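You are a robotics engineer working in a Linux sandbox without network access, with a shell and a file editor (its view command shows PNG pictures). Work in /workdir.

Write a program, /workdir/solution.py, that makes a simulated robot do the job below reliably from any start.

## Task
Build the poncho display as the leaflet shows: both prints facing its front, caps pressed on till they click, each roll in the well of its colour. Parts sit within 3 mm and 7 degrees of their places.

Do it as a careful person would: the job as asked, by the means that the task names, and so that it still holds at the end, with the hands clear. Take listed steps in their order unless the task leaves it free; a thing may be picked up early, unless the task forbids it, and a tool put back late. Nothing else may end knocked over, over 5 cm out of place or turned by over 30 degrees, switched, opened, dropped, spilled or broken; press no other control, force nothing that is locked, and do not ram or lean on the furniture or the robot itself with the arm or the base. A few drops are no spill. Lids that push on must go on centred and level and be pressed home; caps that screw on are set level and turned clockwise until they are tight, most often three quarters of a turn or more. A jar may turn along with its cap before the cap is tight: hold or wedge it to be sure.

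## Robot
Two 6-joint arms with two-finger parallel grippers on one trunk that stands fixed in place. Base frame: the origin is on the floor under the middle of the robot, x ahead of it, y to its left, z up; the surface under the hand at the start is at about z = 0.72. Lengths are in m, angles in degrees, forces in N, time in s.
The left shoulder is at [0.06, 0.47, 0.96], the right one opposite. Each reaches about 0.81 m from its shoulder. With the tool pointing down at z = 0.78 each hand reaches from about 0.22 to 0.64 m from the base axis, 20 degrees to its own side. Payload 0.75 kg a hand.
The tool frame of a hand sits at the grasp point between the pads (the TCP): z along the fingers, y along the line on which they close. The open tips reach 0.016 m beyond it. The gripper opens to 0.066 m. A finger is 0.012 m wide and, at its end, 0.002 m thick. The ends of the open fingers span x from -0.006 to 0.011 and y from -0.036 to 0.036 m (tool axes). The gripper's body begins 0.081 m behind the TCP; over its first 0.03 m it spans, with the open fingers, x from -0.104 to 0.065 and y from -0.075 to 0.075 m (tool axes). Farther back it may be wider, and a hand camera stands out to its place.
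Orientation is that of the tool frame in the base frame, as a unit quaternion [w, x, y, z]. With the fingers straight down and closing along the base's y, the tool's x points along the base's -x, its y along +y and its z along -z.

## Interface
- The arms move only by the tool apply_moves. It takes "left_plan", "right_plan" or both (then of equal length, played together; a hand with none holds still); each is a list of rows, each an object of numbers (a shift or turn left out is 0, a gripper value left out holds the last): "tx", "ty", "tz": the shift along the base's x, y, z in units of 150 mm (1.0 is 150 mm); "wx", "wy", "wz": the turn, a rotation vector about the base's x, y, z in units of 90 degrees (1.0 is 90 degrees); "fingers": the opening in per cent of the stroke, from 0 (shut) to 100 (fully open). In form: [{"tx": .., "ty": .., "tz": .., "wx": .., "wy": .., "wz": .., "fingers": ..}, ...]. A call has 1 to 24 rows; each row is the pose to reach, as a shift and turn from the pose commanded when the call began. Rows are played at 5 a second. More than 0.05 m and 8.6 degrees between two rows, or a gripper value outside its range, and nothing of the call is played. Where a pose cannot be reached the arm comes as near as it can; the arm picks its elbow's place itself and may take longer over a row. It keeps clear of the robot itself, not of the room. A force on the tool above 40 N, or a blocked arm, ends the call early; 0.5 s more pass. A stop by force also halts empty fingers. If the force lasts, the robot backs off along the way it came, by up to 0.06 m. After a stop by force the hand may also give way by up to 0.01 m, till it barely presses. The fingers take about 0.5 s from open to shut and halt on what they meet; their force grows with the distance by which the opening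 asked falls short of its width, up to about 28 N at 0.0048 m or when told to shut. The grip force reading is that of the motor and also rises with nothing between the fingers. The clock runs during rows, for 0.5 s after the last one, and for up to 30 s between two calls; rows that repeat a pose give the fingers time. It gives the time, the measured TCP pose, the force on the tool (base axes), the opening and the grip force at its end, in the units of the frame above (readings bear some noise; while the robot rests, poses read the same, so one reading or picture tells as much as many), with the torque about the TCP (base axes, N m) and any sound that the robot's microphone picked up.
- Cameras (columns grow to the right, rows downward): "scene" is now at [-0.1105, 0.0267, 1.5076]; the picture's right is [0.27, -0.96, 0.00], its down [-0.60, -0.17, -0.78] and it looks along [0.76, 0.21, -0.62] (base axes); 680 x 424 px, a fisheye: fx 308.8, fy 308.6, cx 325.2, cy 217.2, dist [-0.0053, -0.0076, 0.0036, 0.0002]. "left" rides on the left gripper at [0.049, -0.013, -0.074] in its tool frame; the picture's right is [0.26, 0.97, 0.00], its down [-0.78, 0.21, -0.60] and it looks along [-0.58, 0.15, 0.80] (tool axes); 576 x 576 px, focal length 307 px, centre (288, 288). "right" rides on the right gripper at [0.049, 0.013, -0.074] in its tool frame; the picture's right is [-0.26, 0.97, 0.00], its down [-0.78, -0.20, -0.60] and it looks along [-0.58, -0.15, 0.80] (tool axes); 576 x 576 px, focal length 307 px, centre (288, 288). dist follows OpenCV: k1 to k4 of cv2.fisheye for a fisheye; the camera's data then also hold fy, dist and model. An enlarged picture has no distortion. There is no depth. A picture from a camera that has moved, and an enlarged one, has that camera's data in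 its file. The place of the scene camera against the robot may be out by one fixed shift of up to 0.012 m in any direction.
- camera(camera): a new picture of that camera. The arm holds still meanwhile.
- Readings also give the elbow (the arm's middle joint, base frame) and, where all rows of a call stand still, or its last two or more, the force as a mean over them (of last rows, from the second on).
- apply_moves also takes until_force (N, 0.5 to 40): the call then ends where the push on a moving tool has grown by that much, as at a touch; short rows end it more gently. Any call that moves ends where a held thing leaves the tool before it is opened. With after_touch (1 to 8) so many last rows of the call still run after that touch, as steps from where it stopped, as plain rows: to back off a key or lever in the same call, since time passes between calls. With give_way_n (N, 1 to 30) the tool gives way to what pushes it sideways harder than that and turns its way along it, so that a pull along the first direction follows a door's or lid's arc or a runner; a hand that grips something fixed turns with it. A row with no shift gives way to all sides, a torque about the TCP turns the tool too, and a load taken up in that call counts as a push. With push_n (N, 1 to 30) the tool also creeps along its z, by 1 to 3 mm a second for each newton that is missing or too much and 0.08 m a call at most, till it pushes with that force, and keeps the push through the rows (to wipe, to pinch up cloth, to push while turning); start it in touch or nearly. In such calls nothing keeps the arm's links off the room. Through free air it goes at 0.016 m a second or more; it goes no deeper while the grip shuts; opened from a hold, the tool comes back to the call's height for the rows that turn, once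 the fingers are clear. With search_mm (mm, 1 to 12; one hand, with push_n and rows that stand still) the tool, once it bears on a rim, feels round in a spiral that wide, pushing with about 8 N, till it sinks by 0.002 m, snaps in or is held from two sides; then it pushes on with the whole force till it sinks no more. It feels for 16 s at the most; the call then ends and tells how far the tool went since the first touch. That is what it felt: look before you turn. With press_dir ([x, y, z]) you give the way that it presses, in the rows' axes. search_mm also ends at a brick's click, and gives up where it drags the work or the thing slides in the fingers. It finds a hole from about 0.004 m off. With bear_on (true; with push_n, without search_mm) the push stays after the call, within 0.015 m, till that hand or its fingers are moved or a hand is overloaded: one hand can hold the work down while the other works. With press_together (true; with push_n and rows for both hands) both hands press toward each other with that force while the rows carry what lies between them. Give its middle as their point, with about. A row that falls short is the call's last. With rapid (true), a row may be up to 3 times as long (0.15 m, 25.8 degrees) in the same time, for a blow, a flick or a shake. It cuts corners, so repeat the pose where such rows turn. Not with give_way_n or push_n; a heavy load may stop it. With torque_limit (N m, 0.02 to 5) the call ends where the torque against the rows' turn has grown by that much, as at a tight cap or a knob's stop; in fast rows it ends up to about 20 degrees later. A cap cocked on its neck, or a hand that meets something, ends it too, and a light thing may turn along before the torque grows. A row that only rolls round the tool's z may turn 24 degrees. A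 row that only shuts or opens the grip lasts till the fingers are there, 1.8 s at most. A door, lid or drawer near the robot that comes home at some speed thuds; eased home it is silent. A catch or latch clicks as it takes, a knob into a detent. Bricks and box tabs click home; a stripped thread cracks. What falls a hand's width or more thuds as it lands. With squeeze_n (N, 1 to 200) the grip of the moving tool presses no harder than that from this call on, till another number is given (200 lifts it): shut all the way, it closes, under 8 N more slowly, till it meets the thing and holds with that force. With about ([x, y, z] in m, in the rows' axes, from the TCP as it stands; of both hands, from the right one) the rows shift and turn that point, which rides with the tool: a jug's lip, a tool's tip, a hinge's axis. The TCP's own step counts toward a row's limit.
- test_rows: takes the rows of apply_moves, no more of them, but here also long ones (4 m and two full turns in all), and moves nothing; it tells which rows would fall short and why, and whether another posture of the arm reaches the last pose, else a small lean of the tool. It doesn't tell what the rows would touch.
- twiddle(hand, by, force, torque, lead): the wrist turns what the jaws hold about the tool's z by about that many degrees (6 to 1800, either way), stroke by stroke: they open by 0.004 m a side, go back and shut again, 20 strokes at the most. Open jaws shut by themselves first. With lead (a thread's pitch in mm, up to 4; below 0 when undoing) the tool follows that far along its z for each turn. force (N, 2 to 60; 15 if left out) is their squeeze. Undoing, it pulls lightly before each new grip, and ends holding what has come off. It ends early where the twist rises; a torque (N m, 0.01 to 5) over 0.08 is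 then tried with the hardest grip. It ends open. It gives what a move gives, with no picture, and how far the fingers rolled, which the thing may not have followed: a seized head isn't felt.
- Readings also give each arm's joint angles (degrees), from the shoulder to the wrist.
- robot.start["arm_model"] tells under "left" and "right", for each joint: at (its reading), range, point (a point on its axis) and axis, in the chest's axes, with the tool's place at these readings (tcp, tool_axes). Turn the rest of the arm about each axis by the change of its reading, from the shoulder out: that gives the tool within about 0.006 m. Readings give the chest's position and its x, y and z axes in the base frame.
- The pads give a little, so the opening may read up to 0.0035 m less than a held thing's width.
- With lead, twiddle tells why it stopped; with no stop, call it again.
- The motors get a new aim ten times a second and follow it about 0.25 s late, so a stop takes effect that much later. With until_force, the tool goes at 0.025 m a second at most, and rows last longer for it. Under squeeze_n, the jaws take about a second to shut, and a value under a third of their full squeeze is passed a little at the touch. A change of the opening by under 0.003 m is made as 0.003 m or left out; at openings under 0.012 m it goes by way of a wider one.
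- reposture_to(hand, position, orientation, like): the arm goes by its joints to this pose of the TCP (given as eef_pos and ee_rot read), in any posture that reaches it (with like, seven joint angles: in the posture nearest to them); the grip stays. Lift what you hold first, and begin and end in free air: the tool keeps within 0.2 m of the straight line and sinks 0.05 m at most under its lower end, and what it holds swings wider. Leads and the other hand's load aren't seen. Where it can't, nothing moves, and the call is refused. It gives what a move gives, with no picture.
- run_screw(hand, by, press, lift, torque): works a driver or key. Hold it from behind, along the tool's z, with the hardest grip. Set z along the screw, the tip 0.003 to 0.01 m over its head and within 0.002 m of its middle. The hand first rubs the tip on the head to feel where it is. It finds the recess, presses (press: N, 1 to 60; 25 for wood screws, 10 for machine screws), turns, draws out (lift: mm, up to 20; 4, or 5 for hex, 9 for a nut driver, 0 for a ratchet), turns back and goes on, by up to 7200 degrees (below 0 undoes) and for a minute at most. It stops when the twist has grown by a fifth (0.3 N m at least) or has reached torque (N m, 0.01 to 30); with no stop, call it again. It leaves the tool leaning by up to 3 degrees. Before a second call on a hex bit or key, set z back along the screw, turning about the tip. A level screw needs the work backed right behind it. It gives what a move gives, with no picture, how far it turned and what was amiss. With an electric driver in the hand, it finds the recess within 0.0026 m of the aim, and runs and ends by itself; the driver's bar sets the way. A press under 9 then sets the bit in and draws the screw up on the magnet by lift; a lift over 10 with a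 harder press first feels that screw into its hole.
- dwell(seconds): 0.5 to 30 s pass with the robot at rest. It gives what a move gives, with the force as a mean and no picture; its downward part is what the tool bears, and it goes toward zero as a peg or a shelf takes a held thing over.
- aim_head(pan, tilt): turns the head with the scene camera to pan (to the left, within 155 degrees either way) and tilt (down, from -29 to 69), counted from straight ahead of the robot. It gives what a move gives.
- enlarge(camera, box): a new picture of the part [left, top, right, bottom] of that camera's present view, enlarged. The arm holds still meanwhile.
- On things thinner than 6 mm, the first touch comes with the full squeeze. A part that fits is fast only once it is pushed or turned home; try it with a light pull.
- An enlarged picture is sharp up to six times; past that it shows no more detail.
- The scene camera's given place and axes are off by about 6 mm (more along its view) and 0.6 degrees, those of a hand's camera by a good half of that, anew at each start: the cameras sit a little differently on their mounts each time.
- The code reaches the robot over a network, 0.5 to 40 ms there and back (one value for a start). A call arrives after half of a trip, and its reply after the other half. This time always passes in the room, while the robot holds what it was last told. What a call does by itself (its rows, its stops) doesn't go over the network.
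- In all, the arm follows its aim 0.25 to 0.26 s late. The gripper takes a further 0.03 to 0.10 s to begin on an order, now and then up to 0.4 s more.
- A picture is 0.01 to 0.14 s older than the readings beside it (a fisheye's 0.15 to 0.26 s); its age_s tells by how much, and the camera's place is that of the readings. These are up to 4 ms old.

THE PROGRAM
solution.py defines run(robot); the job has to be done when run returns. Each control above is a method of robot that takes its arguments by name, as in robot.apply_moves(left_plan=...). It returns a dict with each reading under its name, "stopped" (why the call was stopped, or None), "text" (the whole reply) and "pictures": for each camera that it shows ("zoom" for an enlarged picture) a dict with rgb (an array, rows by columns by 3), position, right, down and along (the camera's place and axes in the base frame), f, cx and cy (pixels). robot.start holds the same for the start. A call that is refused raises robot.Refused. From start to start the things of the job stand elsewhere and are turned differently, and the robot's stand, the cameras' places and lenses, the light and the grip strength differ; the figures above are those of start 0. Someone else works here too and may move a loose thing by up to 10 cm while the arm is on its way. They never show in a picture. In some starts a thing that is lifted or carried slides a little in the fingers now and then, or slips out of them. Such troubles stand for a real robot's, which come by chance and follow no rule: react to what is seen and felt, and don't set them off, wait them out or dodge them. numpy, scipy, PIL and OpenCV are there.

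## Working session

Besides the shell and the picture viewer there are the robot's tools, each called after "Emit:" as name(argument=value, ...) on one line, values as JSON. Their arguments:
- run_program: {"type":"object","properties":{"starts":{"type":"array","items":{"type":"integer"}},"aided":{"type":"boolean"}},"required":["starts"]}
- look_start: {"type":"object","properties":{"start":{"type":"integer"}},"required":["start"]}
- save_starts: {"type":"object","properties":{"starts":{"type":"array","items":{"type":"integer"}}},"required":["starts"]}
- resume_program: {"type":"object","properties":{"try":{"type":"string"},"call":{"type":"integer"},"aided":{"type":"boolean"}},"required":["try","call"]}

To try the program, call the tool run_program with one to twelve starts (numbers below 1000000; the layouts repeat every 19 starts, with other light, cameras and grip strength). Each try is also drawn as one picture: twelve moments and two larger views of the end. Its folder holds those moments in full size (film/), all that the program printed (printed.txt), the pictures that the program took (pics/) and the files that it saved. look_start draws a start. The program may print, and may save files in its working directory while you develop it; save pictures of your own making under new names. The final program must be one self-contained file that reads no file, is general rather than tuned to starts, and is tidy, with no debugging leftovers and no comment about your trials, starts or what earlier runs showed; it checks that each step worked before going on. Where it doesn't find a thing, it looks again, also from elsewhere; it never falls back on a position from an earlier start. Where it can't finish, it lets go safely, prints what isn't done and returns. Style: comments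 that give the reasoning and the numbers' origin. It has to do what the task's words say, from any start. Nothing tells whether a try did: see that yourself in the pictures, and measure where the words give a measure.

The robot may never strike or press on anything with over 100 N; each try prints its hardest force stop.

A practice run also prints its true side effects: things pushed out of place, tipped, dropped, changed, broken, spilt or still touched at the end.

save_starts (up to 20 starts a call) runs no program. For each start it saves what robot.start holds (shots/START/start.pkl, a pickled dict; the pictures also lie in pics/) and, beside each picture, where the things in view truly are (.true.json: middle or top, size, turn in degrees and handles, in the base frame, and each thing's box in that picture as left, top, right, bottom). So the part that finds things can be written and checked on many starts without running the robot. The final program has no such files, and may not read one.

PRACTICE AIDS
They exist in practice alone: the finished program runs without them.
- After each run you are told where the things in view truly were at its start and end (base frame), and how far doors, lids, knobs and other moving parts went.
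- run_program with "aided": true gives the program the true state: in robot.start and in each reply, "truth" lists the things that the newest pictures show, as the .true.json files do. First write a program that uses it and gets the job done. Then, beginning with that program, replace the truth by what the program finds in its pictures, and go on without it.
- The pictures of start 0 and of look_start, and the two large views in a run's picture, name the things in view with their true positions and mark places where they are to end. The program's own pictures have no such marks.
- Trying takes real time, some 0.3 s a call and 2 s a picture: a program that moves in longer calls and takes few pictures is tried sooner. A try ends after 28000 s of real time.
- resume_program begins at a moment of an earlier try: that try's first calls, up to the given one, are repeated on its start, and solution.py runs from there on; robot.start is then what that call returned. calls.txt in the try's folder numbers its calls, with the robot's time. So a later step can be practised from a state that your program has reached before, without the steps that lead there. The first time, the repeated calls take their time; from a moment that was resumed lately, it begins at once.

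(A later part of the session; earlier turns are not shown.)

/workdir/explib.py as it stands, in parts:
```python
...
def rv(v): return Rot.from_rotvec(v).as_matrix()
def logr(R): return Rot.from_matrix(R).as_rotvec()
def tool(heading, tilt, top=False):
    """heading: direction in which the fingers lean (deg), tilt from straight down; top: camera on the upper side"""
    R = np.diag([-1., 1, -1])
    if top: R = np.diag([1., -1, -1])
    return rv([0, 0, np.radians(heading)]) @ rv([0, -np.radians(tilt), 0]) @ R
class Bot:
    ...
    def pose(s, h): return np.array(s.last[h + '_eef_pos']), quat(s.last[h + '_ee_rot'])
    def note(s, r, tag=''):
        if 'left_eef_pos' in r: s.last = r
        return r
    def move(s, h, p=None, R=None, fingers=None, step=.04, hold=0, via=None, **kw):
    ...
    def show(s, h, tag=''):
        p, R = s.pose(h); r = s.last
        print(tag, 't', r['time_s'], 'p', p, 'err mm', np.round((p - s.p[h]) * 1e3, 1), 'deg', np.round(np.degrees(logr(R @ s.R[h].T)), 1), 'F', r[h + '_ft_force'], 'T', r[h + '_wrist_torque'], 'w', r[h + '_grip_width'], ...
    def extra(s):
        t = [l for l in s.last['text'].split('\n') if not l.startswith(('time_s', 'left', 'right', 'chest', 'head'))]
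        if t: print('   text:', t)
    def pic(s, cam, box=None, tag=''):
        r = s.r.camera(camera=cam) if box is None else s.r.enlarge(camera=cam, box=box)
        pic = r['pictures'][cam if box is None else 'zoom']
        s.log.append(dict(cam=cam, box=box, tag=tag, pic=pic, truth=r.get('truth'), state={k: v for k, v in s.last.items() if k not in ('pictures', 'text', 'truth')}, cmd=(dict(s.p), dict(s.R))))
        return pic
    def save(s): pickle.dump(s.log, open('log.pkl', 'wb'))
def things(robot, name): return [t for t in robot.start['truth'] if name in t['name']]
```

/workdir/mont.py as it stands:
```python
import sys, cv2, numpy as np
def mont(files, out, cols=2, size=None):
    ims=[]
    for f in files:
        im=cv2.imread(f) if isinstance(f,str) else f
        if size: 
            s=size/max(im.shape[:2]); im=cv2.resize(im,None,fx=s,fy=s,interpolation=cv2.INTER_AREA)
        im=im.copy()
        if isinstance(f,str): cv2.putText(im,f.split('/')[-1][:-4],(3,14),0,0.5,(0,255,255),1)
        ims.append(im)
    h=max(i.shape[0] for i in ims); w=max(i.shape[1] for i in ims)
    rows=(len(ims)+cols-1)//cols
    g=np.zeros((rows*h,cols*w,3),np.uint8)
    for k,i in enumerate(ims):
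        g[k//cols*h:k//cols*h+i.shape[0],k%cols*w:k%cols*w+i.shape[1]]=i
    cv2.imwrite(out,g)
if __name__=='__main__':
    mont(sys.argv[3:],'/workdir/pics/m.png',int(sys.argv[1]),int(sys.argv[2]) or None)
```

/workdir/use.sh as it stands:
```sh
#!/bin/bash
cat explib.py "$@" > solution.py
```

View /workdir/pics/m1.png

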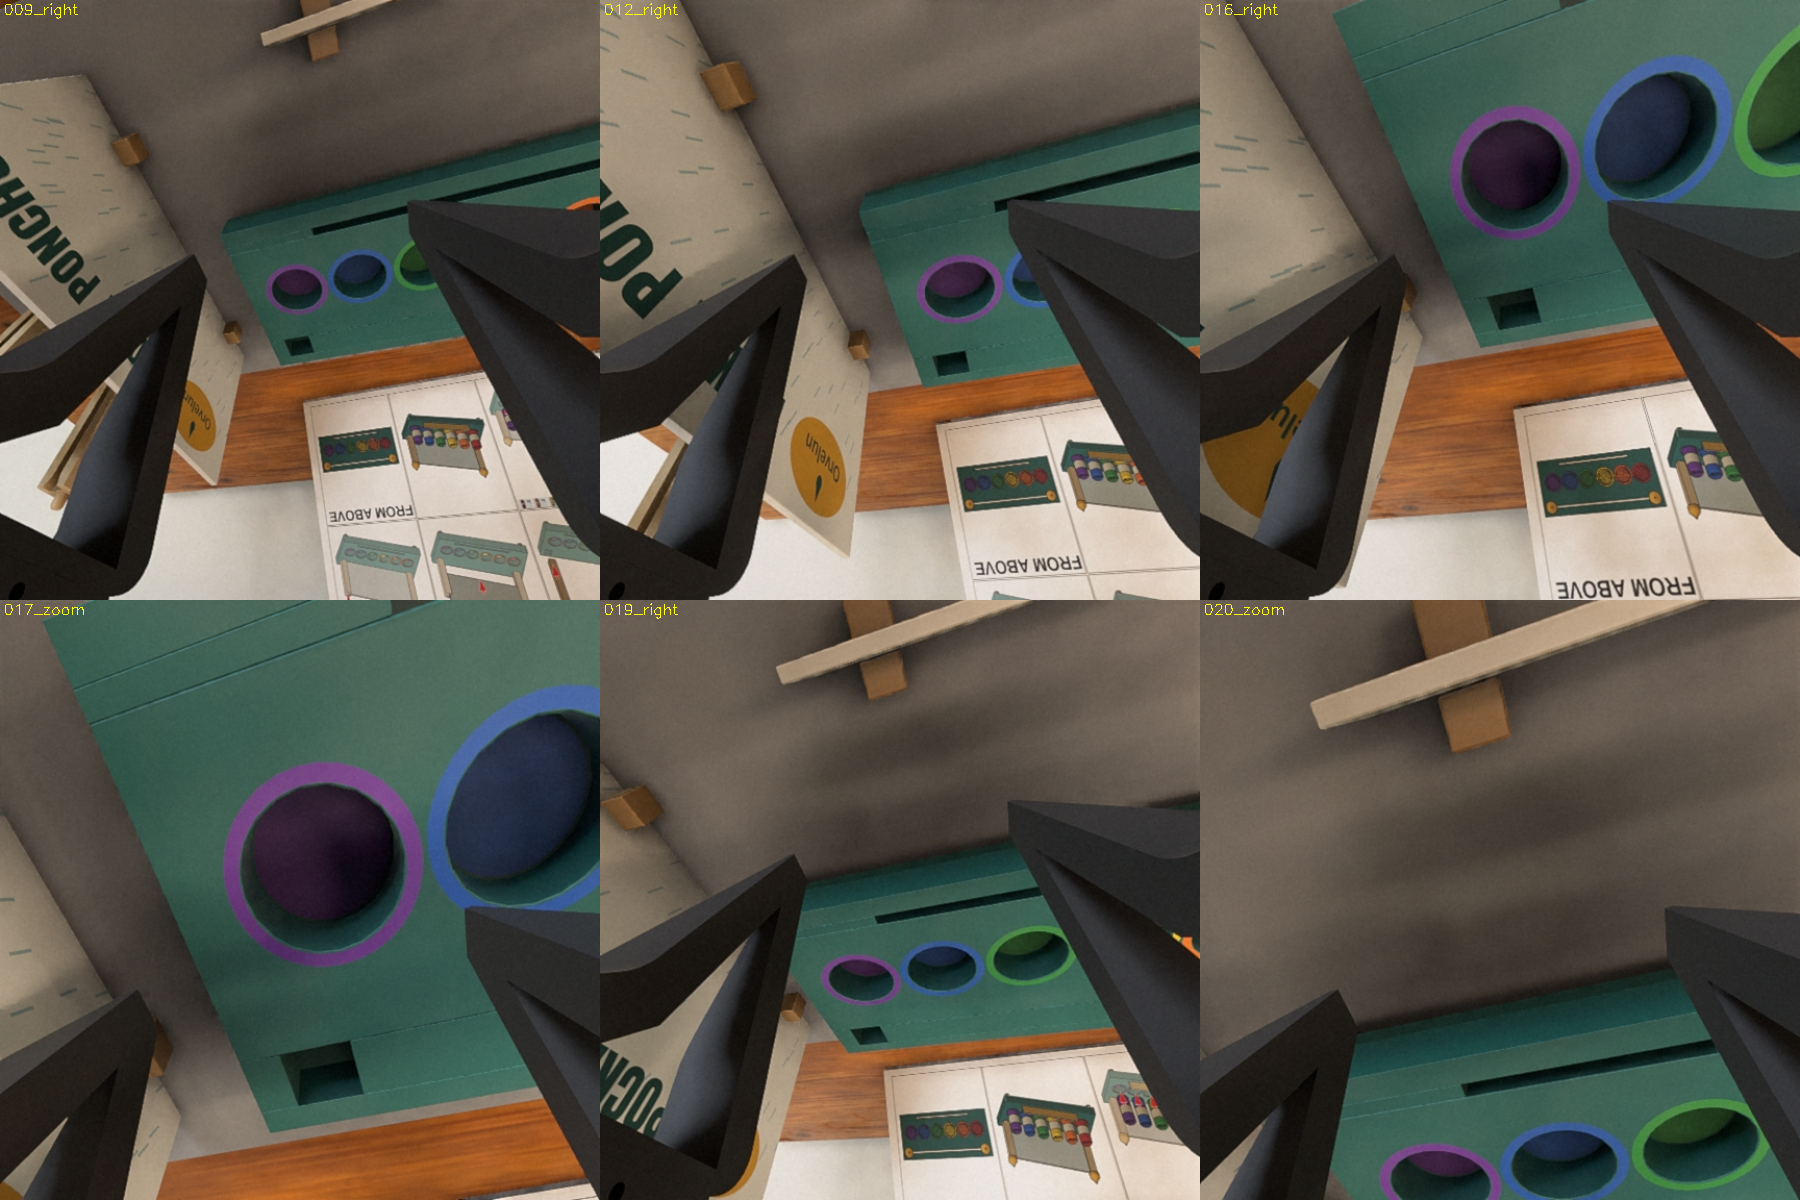

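View /workdir/pics/m.png

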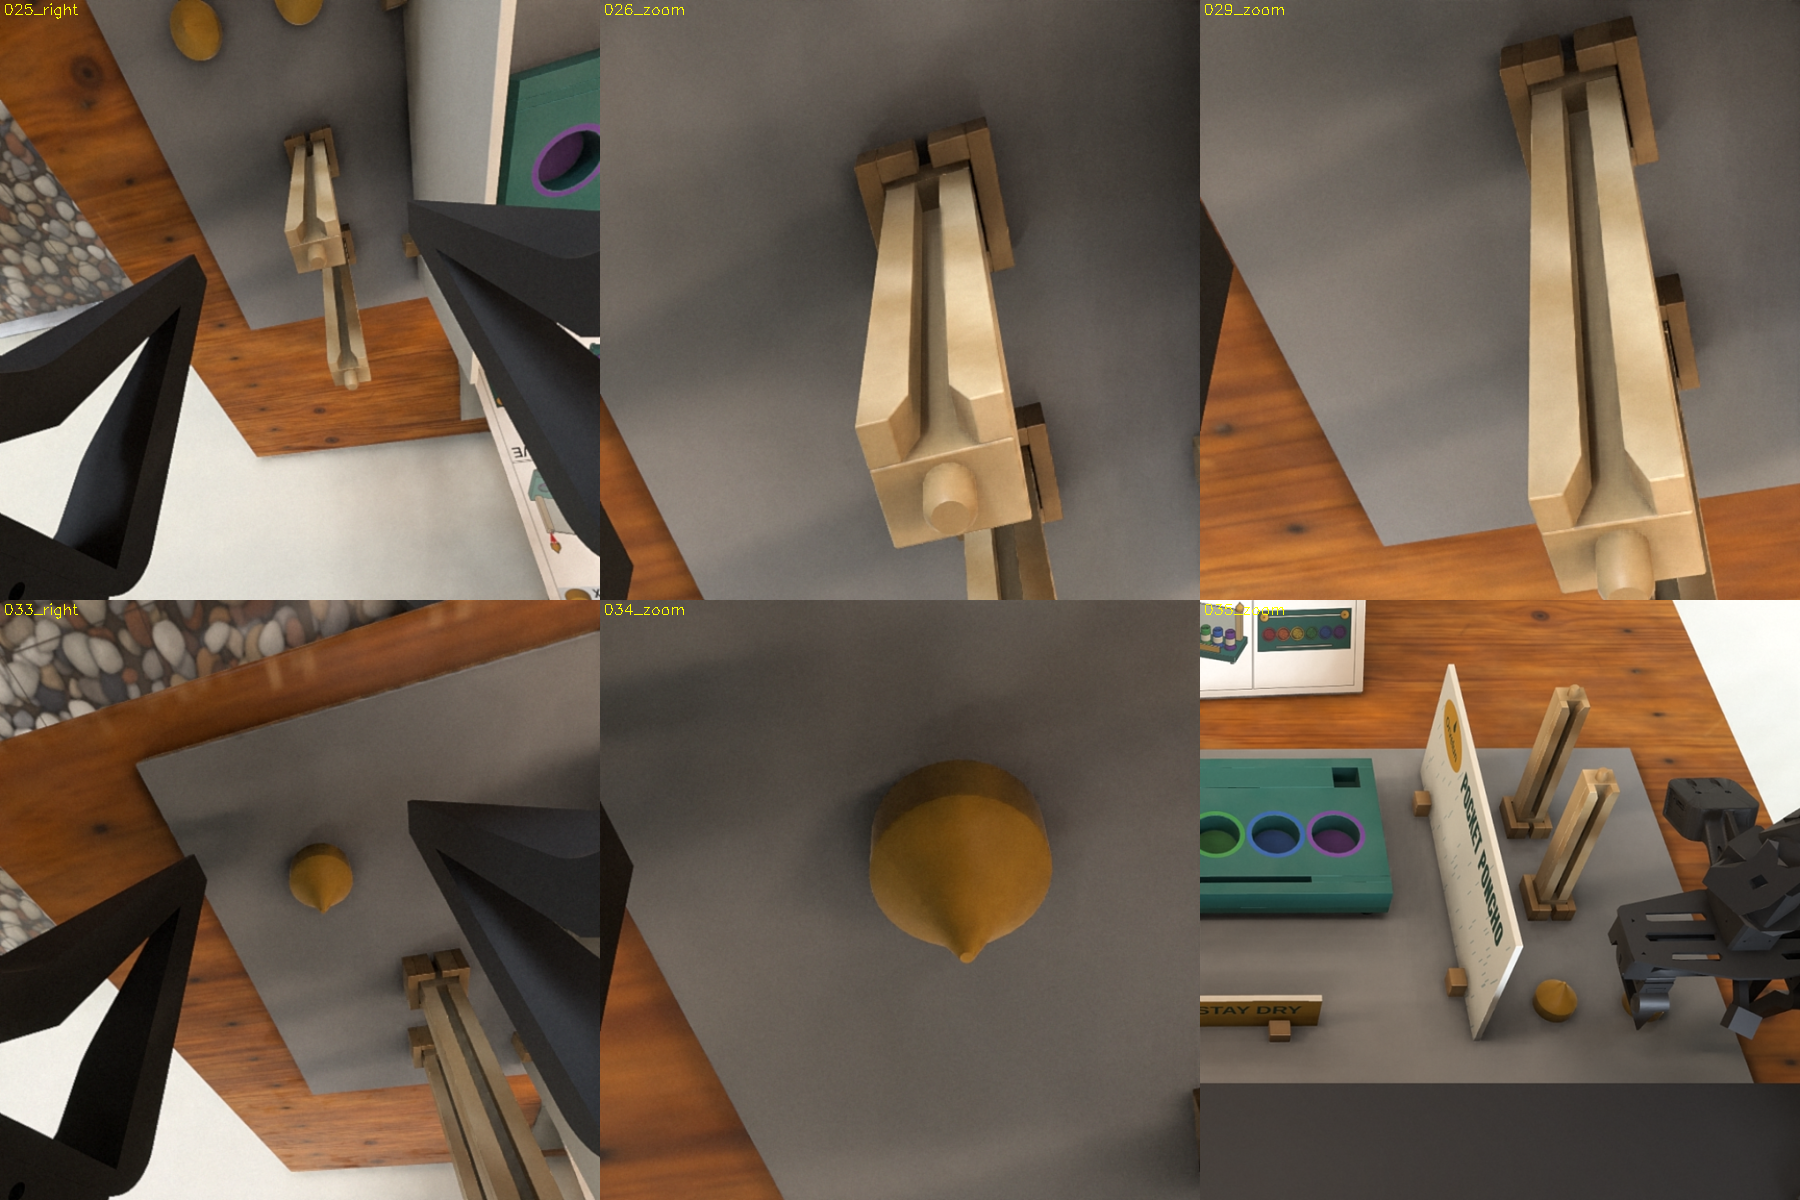

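```bash
cd /workdir; cat >> explib.py <<'EOF'
def settle(b, h, p, R, n=3):
    """close the loop on the readings"""
    p = np.array(p, float)
    for k in range(n):
        q, Q = b.pose(h)
        b.move(h, b.p[h] + (p - q) * .8, rv(.8 * logr(R @ Q.T)) @ b.R[h])
EOF
cat > e2.py <<'EOF'
def run(robot):
    b = Bot(robot)
    b.move('right', [0.25, -0.40, 1.08])
    b.note(robot.aim_head(pan=0, tilt=50))
    P = np.array(things(robot, 'plinth')[0]['centre'])
    h = 'left'
    R = tool(-90, 0)
    R = tool(0, 0)
    p = np.array([P[0] + .002, P[1], .81])
    b.move(h, p + [-.02, .02, .05], R, fingers=50); b.move(h, p, R); settle(b, h, p, R); b.show(h)
    b.pic(h); b.pic('scene', [250, 150, 400, 300])
    b.move(h, b.p[h] + [0, 0, -.05], until_force=8); b.show(h, 'down'); b.extra()
    b.pic(h); b.pic('scene', [250, 150, 400, 300])
    b.move(h, fingers=0, hold=3); b.show(h, 'shut'); b.extra()
    b.pic(h)
    for k in range(4):
        b.move(h, b.p[h] + [0, 0, .025], hold=3); b.show(h, 'lift'); b.extra()
    b.pic(h); b.pic('scene', [250, 150, 400, 300])
    b.move(h, b.p[h] + [-.03, 0, 0], hold=3); b.show(h, 'in')
    for k in range(4):
        b.move(h, R=rv([0, 0, -np.pi / 4]) @ b.R[h], hold=3); b.show(h, 'turn'); b.extra()
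        b.pic('scene', [220, 120, 430, 330])
    b.move(h, b.p[h] + [.03, 0, 0], hold=3); b.show(h, 'out')
    b.move(h, b.p[h] + [0, 0, -.10], step=.02); b.show(h, 'down'); b.extra()
    b.move(h, fingers=50, hold=2)
    b.move(h, b.p[h] + [-.0, 0, .08])
    b.move(h, [.25, .4, 1.05])
    b.pic('scene', [220, 120, 430, 330])
    b.save()
EOF
./use.sh e2.py
```

```text
(no output)
```

Emit:
run_program(starts=[10], aided=true)

```text
start 10: the program ran to its end; ended at 33 s after 35 calls; force stops 3, the hardest at 42 N; side effects: none; picture: runs/005_start10/film.png
truly, at the start (base frame, m): display plinth middle [0.419, 0.04, 0.749], turned -90.0 degrees; display sign middle [0.396, -0.165, 0.797], turned 179.0 degrees; shelf strip middle [0.28, 0.057, 0.749], turned -91.0 degrees; grooved post middle [0.469, -0.247, 0.812], turned 179.0 degrees; grooved post middle [0.384, -0.245, 0.812], turned 179.0 degrees; red poncho roll middle [0.301, 0.297, 0.776], turned -91.0 degrees; orange poncho roll middle [0.481, 0.293, 0.776], turned -91.0 degrees; yellow poncho roll middle [0.391, 0.295, 0.776], turned -91.0 degrees; green poncho roll middle [0.303, 0.387, 0.776], turned -91.0 degrees; blue poncho roll middle [0.482, 0.383, 0.776], turned -91.0 degrees; purple poncho roll middle [0.392, 0.385, 0.776], turned -91.0 degrees; drop cap middle [0.284, -0.219, 0.746], turned -54.0 degrees; drop cap middle [0.288, -0.298, 0.746], turned 89.0 degrees; grey parts board middle [0.395, 0.055, 0.733], turned -91.0 degrees; poncho display leaflet middle [0.744, 0.079, 0.853], turned -95.0 degrees
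truly, at the end (base frame, m): display plinth middle [0.448, 0.034, 0.749], turned -136.0 degrees; display sign middle [0.394, -0.164, 0.797], turned 179.0 degrees; shelf strip middle [0.28, 0.083, 0.749], turned -92.0 degrees; grooved post middle [0.467, -0.246, 0.812], turned 179.0 degrees; grooved post middle [0.382, -0.244, 0.812], turned 179.0 degrees; red poncho roll middle [0.3, 0.298, 0.776], turned -91.0 degrees; orange poncho roll middle [0.48, 0.294, 0.776], turned -91.0 degrees; yellow poncho roll middle [0.39, 0.296, 0.776], turned -91.0 degrees; green poncho roll middle [0.302, 0.388, 0.776], turned -91.0 degrees; blue poncho roll middle [0.482, 0.384, 0.776], turned -91.0 degrees; purple poncho roll middle [0.392, 0.386, 0.776], turned -91.0 degrees; drop cap middle [0.282, -0.218, 0.746], turned -54.0 degrees; drop cap middle [0.286, -0.297, 0.746], turned 89.0 degrees
passed its limit at 40 N (the readings are from after the stop); the commanded pose is now the measured one
in t 18.9 p [0.3963 0.0623 0.7699] err mm [0. 0. 0.] deg [0. 0. 0.] F [-13.3, 14.9, -2.5] T [-0.32, -0.15, -0.09] w 0.01 33.2 q [50.6, 55.3, 0.0, 57.1, -0.3, 76.1, 50.2]
turn t 21.2 p [0.4045 0.0661 0.7672] err mm [ 8.2  3.8 -2.7] deg [-0.2  0.6  7.8] F [9.9, -13.1, 0.0] T [-0.31, 0.16, 1.08] w 0.0131 33.0 q [51.3, 54.7, 0.0, 58.9, -4.9, 73.3, 15.2]
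   text: ['stops so far: 2, the hardest at 40 N']
STOP stopped in row 8 (left hand): the arm was blocked; the commanded pose is now the measured one
turn t 23.2 p [0.4159 0.069  0.7683] err mm [0. 0. 0.] deg [0. 0. 0.] F [-8.0, 10.3, -2.8] T [-0.41, -0.02, 0.56] w 0.02 32.6 q [50.5, 51.1, 0.0, 65.6, -6.2, 64.3, -14.4]
   text: ['stops so far: 3, the hardest at 40 N', 'stopped in row 8 (left hand): the arm was blocked; the commanded pose is now the measured one']
STOP stopped in row 5 (left hand): the arm was blocked; the commanded pose is now the measured one
turn t 24.6 p [0.4182 0.0646 0.7686] err mm [0. 0. 0.] deg [0. 0. 0.] F [-8.0, 8.5, -2.7] T [-0.45, -0.11, 0.76] w 0.0206 33.1 q [50.1, 50.2, 0.0, 67.4, -4.7, 60.7, -19.3]
   text: ['stops so far: 4, the hardest at 40 N', 'stopped in row 5 (left hand): the arm was blocked; the commanded pose is now the measured one']
STOP stopped in row 4 (left hand): the arm was blocked; the commanded pose is now the measured one
turn t 25.9 p [0.4207 0.0595 0.7687] err mm [0. 0. 0.] deg [0. 0. 0.] F [-6.9, 8.1, -0.4] T [-0.34, -0.14, 0.77] w 0.0202 33.0 q [49.6, 49.9, 0.0, 67.9, -2.9, 58.5, -22.5]
   text: ['stops so far: 5, the hardest at 40 N', 'stopped in row 4 (left hand): the arm was blocked; the commanded pose is now the measured one']
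out t 27.2 p [0.4339 0.0491 0.7691] err mm [-16.8 -10.4   0.4] deg [ 0.3  0.5 -0.5] F [-18.1, 13.8, 2.6] T [-0.18, -0.14, 0.76] w 0.0181 32.9 q [49.1, 53.7, 0.0, 60.1, -2.4, 62.9, -23.9]
STOP stopped in row 3 (left hand): the force on the tool passed its limit at 42 N (the readings are from after the stop); the commanded pose is now the measured one
down t 28.3 p [0.4445 0.0419 0.7643] err mm [0. 0. 0.] deg [0. 0. 0.] F [6.8, -8.8, -3.6] T [-0.39, -0.16, 0.54] w 0.0155 33.1 q [48.7, 55.2, 0.0, 58.2, -2.2, 60.9, -21.0]
   text: ['stops so far: 6, the hardest at 42 N', 'stopped in row 3 (left hand): the force on the tool passed its limit at 42 N (the readings are from after the stop); the commanded pose is now the measured one']
```

```bash
cd /workdir; head -c 2800 runs/005_start10/printed.txt; ls runs/005_start10/pics | grep png | tr '\n' ' '
```

```text
 t 8.1 p [0.4214 0.0401 0.8082] err mm [-1.9 -0.2 -2.7] deg [ 0.   0.2 -0.2] F [5.2, -6.6, 2.1] T [0.12, 0.26, 0.01] w 0.033 0.2 q [49.9, 52.6, 0.0, 54.3, 0.1, 73.2, 49.8]
STOP stopped in row 2 (left hand): the force on the tool changed by as much as was asked; the commanded pose now lies on the row's line, as far along as the tool got
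down t 11.2 p [0.421  0.0397 0.7642] err mm [0. 0. 0.] deg [0. 0. 0.] F [-4.2, 5.4, 0.9] T [-0.24, -0.08, 0.04] w 0.033 0.0 q [50.0, 56.2, 0.0, 56.0, 0.1, 67.4, 49.7]
   text: ["stopped in row 2 (left hand): the force on the tool changed by as much as was asked; the commanded pose now lies on the row's line, as far along as the tool got"]
shut t 13.0 p [0.4226 0.0424 0.7642] err mm [1.6 2.7 0. ] deg [ 0.3  0.1 -0.7] F [-2.6, 4.7, 1.0] T [0.27, 0.18, -0.12] w 0.0102 32.9 q [49.8, 56.2, 0.0, 56.0, -0.2, 67.7, 48.9]
lift t 14.4 p [0.416  0.0473 0.7649] err mm [ -5.    7.6 -24.3] deg [ 2.2  1.6 -1. ] F [6.4, -6.3, -15.9] T [-0.01, -0.17, -0.15] w 0.0099 32.9 q [50.0, 56.2, 0.0, 55.9, -0.2, 70.2, 48.7]
lift t 15.7 p [0.4127 0.0512 0.7706] err mm [ -8.3  11.5 -43.6] deg [3.8 3.  0. ] F [14.7, -17.0, -25.4] T [-0.08, -0.2, -0.04] w 0.0098 33.0 q [50.0, 56.2, 0.0, 54.8, -0.2, 73.3, 49.8]
STOP stopped in row 3 (left hand): the force on the tool passed its limit at 40 N (the readings are from after the stop); the commanded pose is now the measured one
lift t 16.6 p [0.4113 0.0535 0.7759] err mm [0. 0. 0.] deg [0. 0. 0.] F [0.5, -0.5, -4.6] T [0.16, 0.26, 0.01] w 0.0098 32.7 q [50.0, 56.4, 0.0, 53.3, -0.3, 76.1, 49.8]
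   text: ['stops so far: 1, the hardest at 40 N', 'stopped in row 3 (left hand): the force on the tool passed its limit at 40 N (the readings are from after the stop); the commanded pose is now the measured one']
lift t 17.9 p [0.4063 0.0593 0.7776] err mm [ -5.    5.8 -23.3] deg [ 1.8  1.5 -0.1] F [2.3, -2.7, -15.1] T [-0.18, -0.03, 0.03] w 0.0098 32.9 q [50.0, 56.5, 0.0, 53.0, -0.3, 78.7, 49.8]
   text: ['stops so far: 1, the hardest at 40 N']
STOP stopped in row 2 (left hand): the force on the tool passed its limit at 40 N (the readings are from after the stop); the commanded pose is now the measured one
in t 18.9 p [0.3963 0.0623 0.7699] err mm [0. 0. 0.] deg [0. 0. 0.] F [-13.3, 14.9, -2.5] T [-0.32, -0.15, -0.09] w 0.01 33.2 q [50.6, 55.3, 0.0, 57.1, -0.3, 76.1, 50.2]
turn t 21.2 p [0.4045 0.0661 0.7672] err mm [ 8.2  3.8 -2.7] deg [-0.2  0.6  7.8] F [9.9, -13.1, 0.0] T [-0.31, 0.16, 1.08] w 0.0131 33.0 q [51.3, 54.7, 0.0, 58.9, -4.9, 73.3, 15.2]
   text: ['stops so far: 2, the hardest at 40 N']
STOP stopped in row 8 (left hand): the arm was blocked; the commanded pose is now the measured one
turn t 23.2 p [0.4159 0.069  0.7683] err mm [0. 0. 0.] deg [0. 0. 0.] F [-8.0, 10.3, -2.8] T [-0.41, -0.02, 0.56] w 0.0000_left.png 000_right.png 000_scene.png 009_left.png 010_zoom.png 013_left.png 014_zoom.png 016_left.png 022_left.png 023_zoom.png 026_zoom.png 029_zoom.png 031_zoom.png 033_zoom.png 041_zoom.png 
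```

View /workdir/runs/005_start10/film.png

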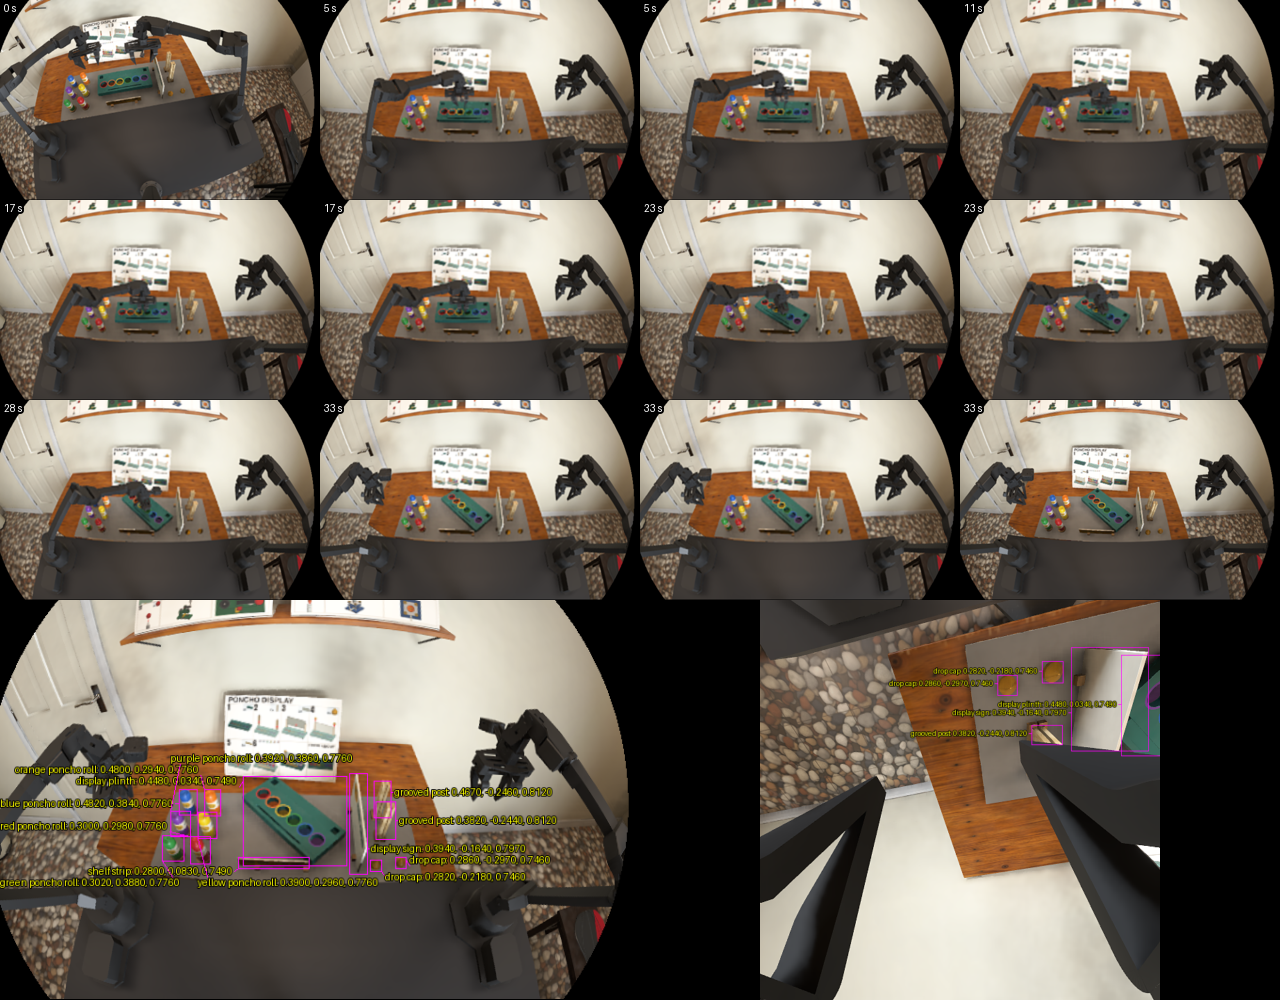

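```bash
cd /workdir; cat > kin.py <<'EOF'
import numpy as np
from scipy.spatial.transform import Rotation as Rot
np.set_printoptions(precision=4, suppress=True, linewidth=170)
def rv(v): return Rot.from_rotvec(v).as_matrix()
def logr(R): return Rot.from_matrix(R).as_rotvec()
def quat(q): return Rot.from_quat([q[1], q[2], q[3], q[0]]).as_matrix()
def rx(a): c,s=np.cos(a),np.sin(a); return np.array([[1,0,0],[0,c,-s],[0,s,c]])
def ry(a): c,s=np.cos(a),np.sin(a); return np.array([[c,0,s],[0,1,0],[-s,0,c]])
def rz(a): c,s=np.cos(a),np.sin(a); return np.array([[c,-s,0],[s,c,0],[0,0,1]])
SG={'left':-1,'right':1}
def q6(q7): q=np.radians(q7); return q[[0,1,3,4,5,6]]
def fk(h,q,jac=False):
    s=SG[h]; S=np.array([.06,-s*.47,.96])
    R1=rz(s*q[0]); R2=R1@ry(q[1]); E=S+R2@[.06,0,.3]; R3=R2@ry(q[2]); W=E+R3@[0,0,.3]
    R4=R3@rz(s*q[3]); R5=R4@ry(q[4]); R6=R5@rz(s*q[5]); P=W+R6[:,2]*.2
    if not jac: return P,R6
    ax=[s*R1[:,2],R1[:,1],R1[:,1],s*R3[:,2],R4[:,1],s*R5[:,2]]; pt=[S,S,E,W,W,W]
    return P,R6,np.array([np.r_[np.cross(a,P-p),a] for a,p in zip(ax,pt)]).T
def ik(h,p,R):
    s=SG[h]; S=np.array([.06,-s*.47,.96]); W=p-.2*R[:,2]-S
    a=np.arctan2(W[1],W[0]); r=np.hypot(W[0],W[1]); d=np.hypot(r,W[2]); L=np.hypot(.06,.3); off=np.arctan2(.06,.3)
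    c=(d*d-L*L-.09)/(2*L*.3)
    if abs(c)>1: return None
    b=np.arccos(c); q2=np.arctan2(r,W[2])-np.arctan2(.3*np.sin(b),L+.3*np.cos(b))-off; q3=b+off
    M=(rz(a)@ry(q2+q3)).T@R
    q5=np.arccos(np.clip(M[2,2],-1,1)); q4=np.arctan2(M[1,2],M[0,2]); q6_=np.arctan2(M[2,1],-M[2,0])
    return np.array([s*a,q2,q3,s*q4,q5,s*q6_])
EOF
python3 -c "
from kin import *
import pickle
for run in ['004_start5','005_start10']:
  L=pickle.load(open(f'runs/{run}/log.pkl','rb'))
  last=None
  for e in L:
    st=e['state']
    if st['time_s']==last: continue
    last=st['time_s']
    h='right' if '004' in run else 'left'
    q=q6(st[h+'_joint angles']); P,R,J=fk(h,q,True)
    qm=ik(h,np.array(st[h+'_eef_pos']),quat(st[h+'_ee_rot']))
    qc=ik(h,e['cmd'][0][h],e['cmd'][1][h])
    tau=J.T@np.r_[st[h+'_ft_force'],st[h+'_wrist_torque']]
    print(last,np.round((P-st[h+'_eef_pos'])*1e3,1),np.round(np.degrees(logr(R.T@quat(st[h+'_ee_rot']))),1),np.round(np.degrees(qm-q),1),'lead',np.round(np.degrees(qc-qm),2),'tau',np.round(tau,2))
for F,T,q in [([6.4,-6.3,-15.9],[-0.01,-0.17,-0.15],[50.0,56.2,0.0,55.9,-0.2,70.2,48.7]),([14.7,-17.0,-25.4],[-0.08,-0.2,-0.04],[50.0,56.2,0.0,54.8,-0.2,73.3,49.8]),([0.5,-0.5,-4.6],[0.16,0.26,0.01],[50.0,56.4,0.0,53.3,-0.3,76.1,49.8]),([2.3,-2.7,-15.1],[-0.18,-0.03,0.03],[50.0,56.5,0.0,53.0,-0.3,78.7,49.8])]:
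    P,R,J=fk('left',q6(q),True); print(J.T@np.r_[F,T], 'per N down', -J[2])
"
cat > rect.py <<'EOF'
import pickle,numpy as np,cv2,sys
def proj(pic,X):
    d=X-pic['position']; z=d@pic['along']
    return np.stack([d@pic['right']/z*pic['f']+pic['cx'],d@pic['down']/z*pic['f']+pic['cy']],-1)
EOF
python3 -c "
from rect import *
L=pickle.load(open('runs/004_start5/log.pkl','rb')); pic=L[1]['pic']
u,v=np.meshgrid(np.arange(1600),np.arange(800))
X=np.stack([.439-(v-400)*.00025,-.01-(u-800)*.00025,u*0+.769],-1)
m=proj(pic,X).astype(np.float32)
im=cv2.remap(pic['rgb'],m[...,0],m[...,1],cv2.INTER_CUBIC)
cv2.imwrite('pics/m.png',im[...,::-1])
"
```

```text
5.3 [ 0.  0. -0.] [-0.  -0.1  0.1] [-0.  -0.1  0.   0.  -0.1  0.1] lead [ 0.09 -0.43  1.38 -0.57 -0.49  0.03] tau [ 0.05 -0.14 -2.74  0.14 -1.78  0.04]
8.2 [-0.2  0.3 -0.2] [-0.  -0.1  0.1] [-0.  -0.1  0.  -0.  -0.   0.1] lead [ 0.11  0.31 -0.38  0.05 -0.18  0.09] tau [0.   0.96 3.73 0.1  2.45 0.04]
9.7 [ 0.5  0.4 -0.2] [0.1 0.1 0. ] [ 0.  -0.1  0.1 -0.   0.1  0.1] lead [ 0.02  1.   -0.49  0.02 -0.03 -0.21] tau [ 0.35 -1.78 -1.31  0.14 -0.01  0.  ]
11.3 [ 0.1  0.5 -0.2] [ 0.1 -0.1  0.1] [-0.  -0.1  0.1 -0.1 -0.   0.1] lead [-0.12  0.72 -1.35 -0.    0.63 -0.35] tau [ 0.02  1.03  3.93 -0.06  2.38 -0.01]
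13.1 [-0.   0.4 -0.5] [-0.  -0.1  0.1] [-0.  -0.2  0.2 -0.1 -0.1  0.1] lead [-0.39 -0.81 -0.67  0.16  0.46 -0.24] tau [ 0.02  0.15 -4.17  0.12 -2.87  0.05]
17.8 [ 0.1  0.5 -0.4] [ 0.  -0.1  0.1] [-0.  -0.1  0.1 -0.1 -0.1  0.1] lead [ 0.02  0.94  0.34 -0.21 -0.67 -0.  ] tau [ 0.18 -1.19 -1.33 -0.02 -0.03 -0.05]
19.2 [ 0.5  0.1 -0.5] [-0.1 -0.1  0.1] [ 0.  -0.2  0.1  0.  -0.   0.1] lead [ 0.1   0.13  0.29 -0.21 -0.72  0.21] tau [ 0.12 -0.11 -3.54 -0.07 -1.95 -0.09]
21.9 [0.8 0.1 0. ] [0.  0.  0.1] [ 0.1 -0.1  0.1 -0.  -0.   0.2] lead [-0.13  2.3  -0.39 -0.47 -1.13  0.29] tau [-0.2  -1.04 -0.98 -0.27  0.02 -0.11]
8.1 [-0.   0.2 -0.9] [ 0.  -0.1  0. ] [ 0.  -0.1  0.1 -0.1 -0.   0. ] lead [-0.11 -0.04 -0.46 -0.15  0.38  0.13] tau [ 0.14 -2.2  -2.75  0.17 -1.42  0.01]
11.2 [-0.1 -0.3 -0.5] [-0.  -0.2 -0. ] [ 0.  -0.2  0.2 -0.1 -0.1  0.1] lead [0. 0. 0. 0. 0. 0.] tau [-0.18  0.6   1.66  0.05  1.13  0.04]
13.0 [-0.1 -0.3 -0.5] [ 0.  -0.  -0.1] [-0.  -0.1  0.2  0.  -0.1  0. ] lead [ 0.26 -0.03  0.07  0.14 -0.37  0.89] tau [-0.47  0.8   1.7  -0.27  1.38 -0.12]
17.9 [ 0.  -0.4 -0.1] [-0.1 -0.  -0.1] [-0.  -0.1  0.1 -0.1  0.   0.1] lead [-0.03 -2.29 -0.34  0.05  0.26  0.07] tau [-0.04  7.31  2.63  0.11 -1.29  0.02]
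21.2 [ 0.1 -0.  -0.8] [-0.1 -0.  -0.1] [ 0.  -0.1  0.  -0.1  0.1  0.2] lead [ 1.43 -1.49  2.46 -1.39 -1.75 -5.74] tau [-0.56 -3.32 -5.36  0.71 -3.33  1.04]
23.2 [ 0.1 -0.3 -0.4] [-0. -0. -0.] [-0.  -0.1  0.2 -0.  -0.1  0. ] lead [0. 0. 0. 0. 0. 0.] tau [-1.02  3.68  4.76  0.57  2.31  0.59]
24.6 [-0.2 -0.4 -1. ] [-0.   0.  -0.1] [-0.  -0.1  0.1 -0.   0.1  0.1] lead [0. 0. 0. 0. 0. 0.] tau [-0.56  3.29  4.26  0.76  1.97  0.79]
25.9 [ 0.1 -0.1 -0.7] [ 0.  -0.1  0. ] [-0.  -0.1  0.1  0.1 -0.1 -0.1] lead [0. 0. 0. 0. 0. 0.] tau [-0.86  1.91  3.37  0.51  1.81  0.79]
33.5 [ 0.1 -0.2 -0.3] [-0.1 -0.  -0.1] [ 0.  -0.1  0.  -0.1 -0.   0.1] lead [-0.69 -0.59  2.02  0.18 -1.6   2.72] tau [ 0.23 -0.03 -1.83  0.11 -1.3  -0.02]
[-0.3156  6.9202  1.3794 -0.3242 -2.0312 -0.1445] per N down [-0.      0.5526  0.2699  0.0006 -0.008   0.    ]
[-0.1276  9.4553 -0.3545 -0.1628 -5.0524 -0.0316] per N down [-0.      0.5478  0.2651  0.0006 -0.015  -0.    ]
[-0.0429  2.6685  1.2846  0.0863  0.0564 -0.0013] per N down [-0.      0.5453  0.2622  0.001  -0.0202  0.    ]
[-0.0405  7.3124  2.625   0.1056 -1.29    0.0173] per N down [-0.      0.5375  0.2543  0.001  -0.0285 -0.    ]
```

View /workdir/pics/m.png

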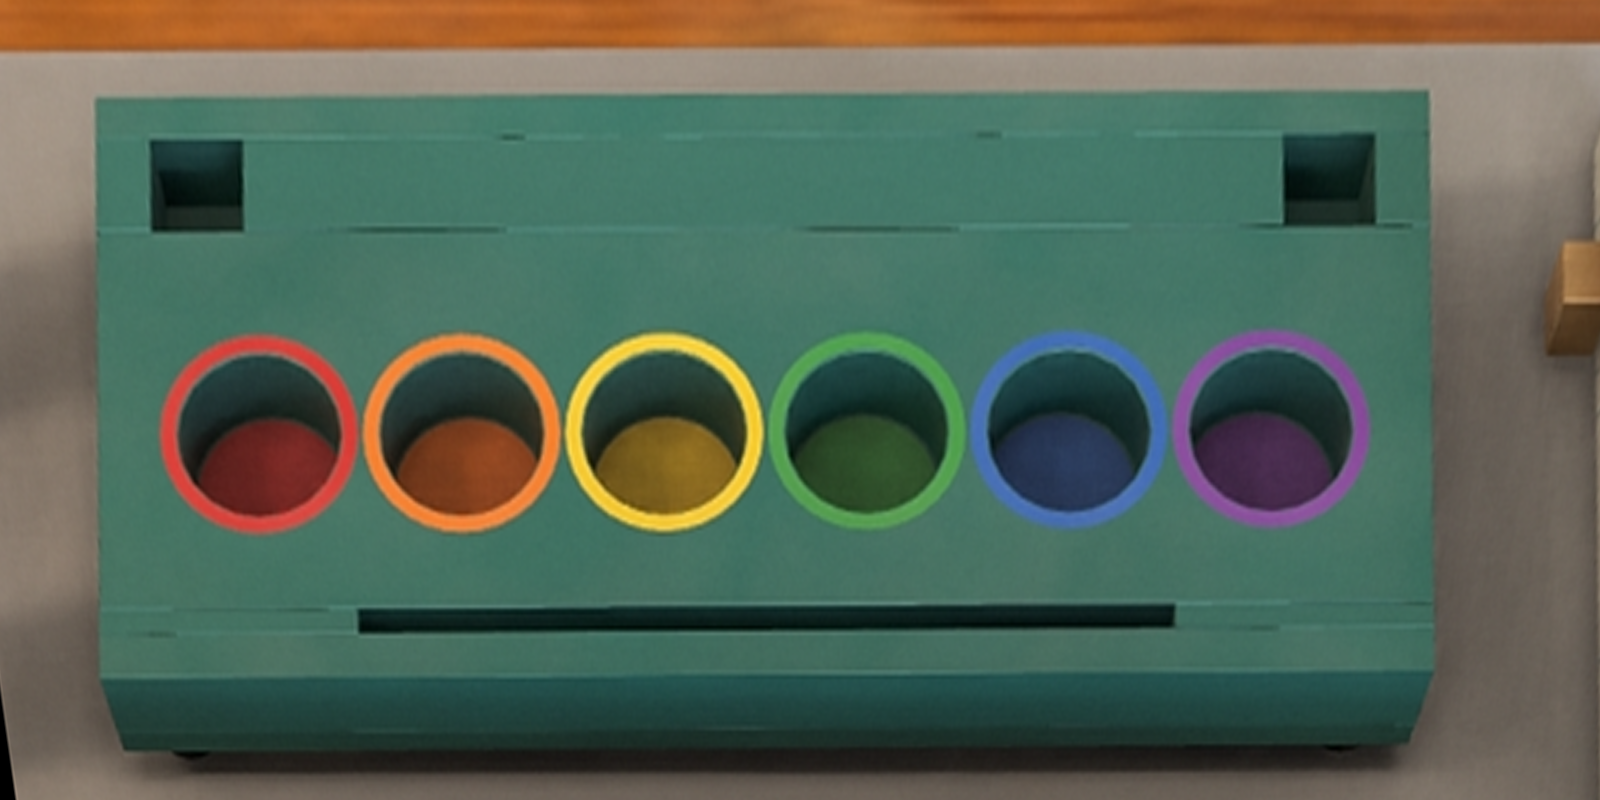

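```bash
cd /workdir
sed -n '/^def rx/,$p' kin.py >> explib.py
cat > e3.py <<'EOF'
def run(robot):
    b = Bot(robot)
    b.move('left', [0.25, 0.40, 1.08]); b.move('right', [0.25, -0.40, 1.08])
    b.note(robot.aim_head(pan=0, tilt=50))
    b.pic('scene', [250, 170, 410, 330], tag='plinth')
    P = np.array(things(robot, 'plinth')[0]['centre'])
    for h in ('right', 'left'):
        s = SG[h]
        p0 = np.array([.3, -s * .25, 1.0]); R0 = tool(0, 0)
        b.note(robot.reposture_to(hand=h, position=list(p0), orientation=[0, 0, 1, 0])); b.p[h], b.R[h] = p0, R0
        b.show(h, 'rep'); b.extra()
        for dx, y, z, hd, tl in [(-.12, .10, .95, 0, 0), (-.08, .08, .93, 45, 20), (-.02, .12, .94, 90, 20), (-.05, .15, .99, 90, 0), (-.02, .2, .94, 135, -10), (-.15, .10, .95, -45, 0),
                                 (-.1, .02, .93, 0, 20), (-.1, .1, .93, 45, 40), (-.02, .1, .93, 90, 40), (-.15, .15, .93, 0, 30), (-.15, .15, 1.02, 20, -10), (-.12, .10, .95, 0, 0)]:
            p = np.array([P[0] + dx, -s * y, z]); R = tool(s * hd, tl)
            if ik(h, p, R) is None or ik(h, p, R)[2] < .6: p[0] -= .05
            b.move(h, p, R, hold=1); b.show(h); b.pic(h, tag='pose')
        q0 = ik(h, b.p[h], b.R[h])
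        for k, a in enumerate([.4, .8, 1.2, 1.6, 2, 2.4, 2.8, 2.4, 2, 1.6, 1.2, .8, .4, 0, -.4, -.8, -.4, 0, .4, .8, 1.2, 1.6]):
            p, R = fk(h, q0 + np.radians(a) * np.array([1, 1, -1, 1, 1, 1]))
            b.move(h, p, R)
            if h == 'right' or k % 3 == 0: b.pic(h, tag='sweep')
            else: b.log.append(dict(tag='sweep', pic=None, cam=h, state={k: v for k, v in b.last.items() if k not in ('pictures', 'text', 'truth')}, cmd=(dict(b.p), dict(b.R))))
        b.move(h, [.25, -s * .4, 1.08], tool(0, 0))
    b.save()
EOF
./use.sh e3.py
```

```text
(no output)
```

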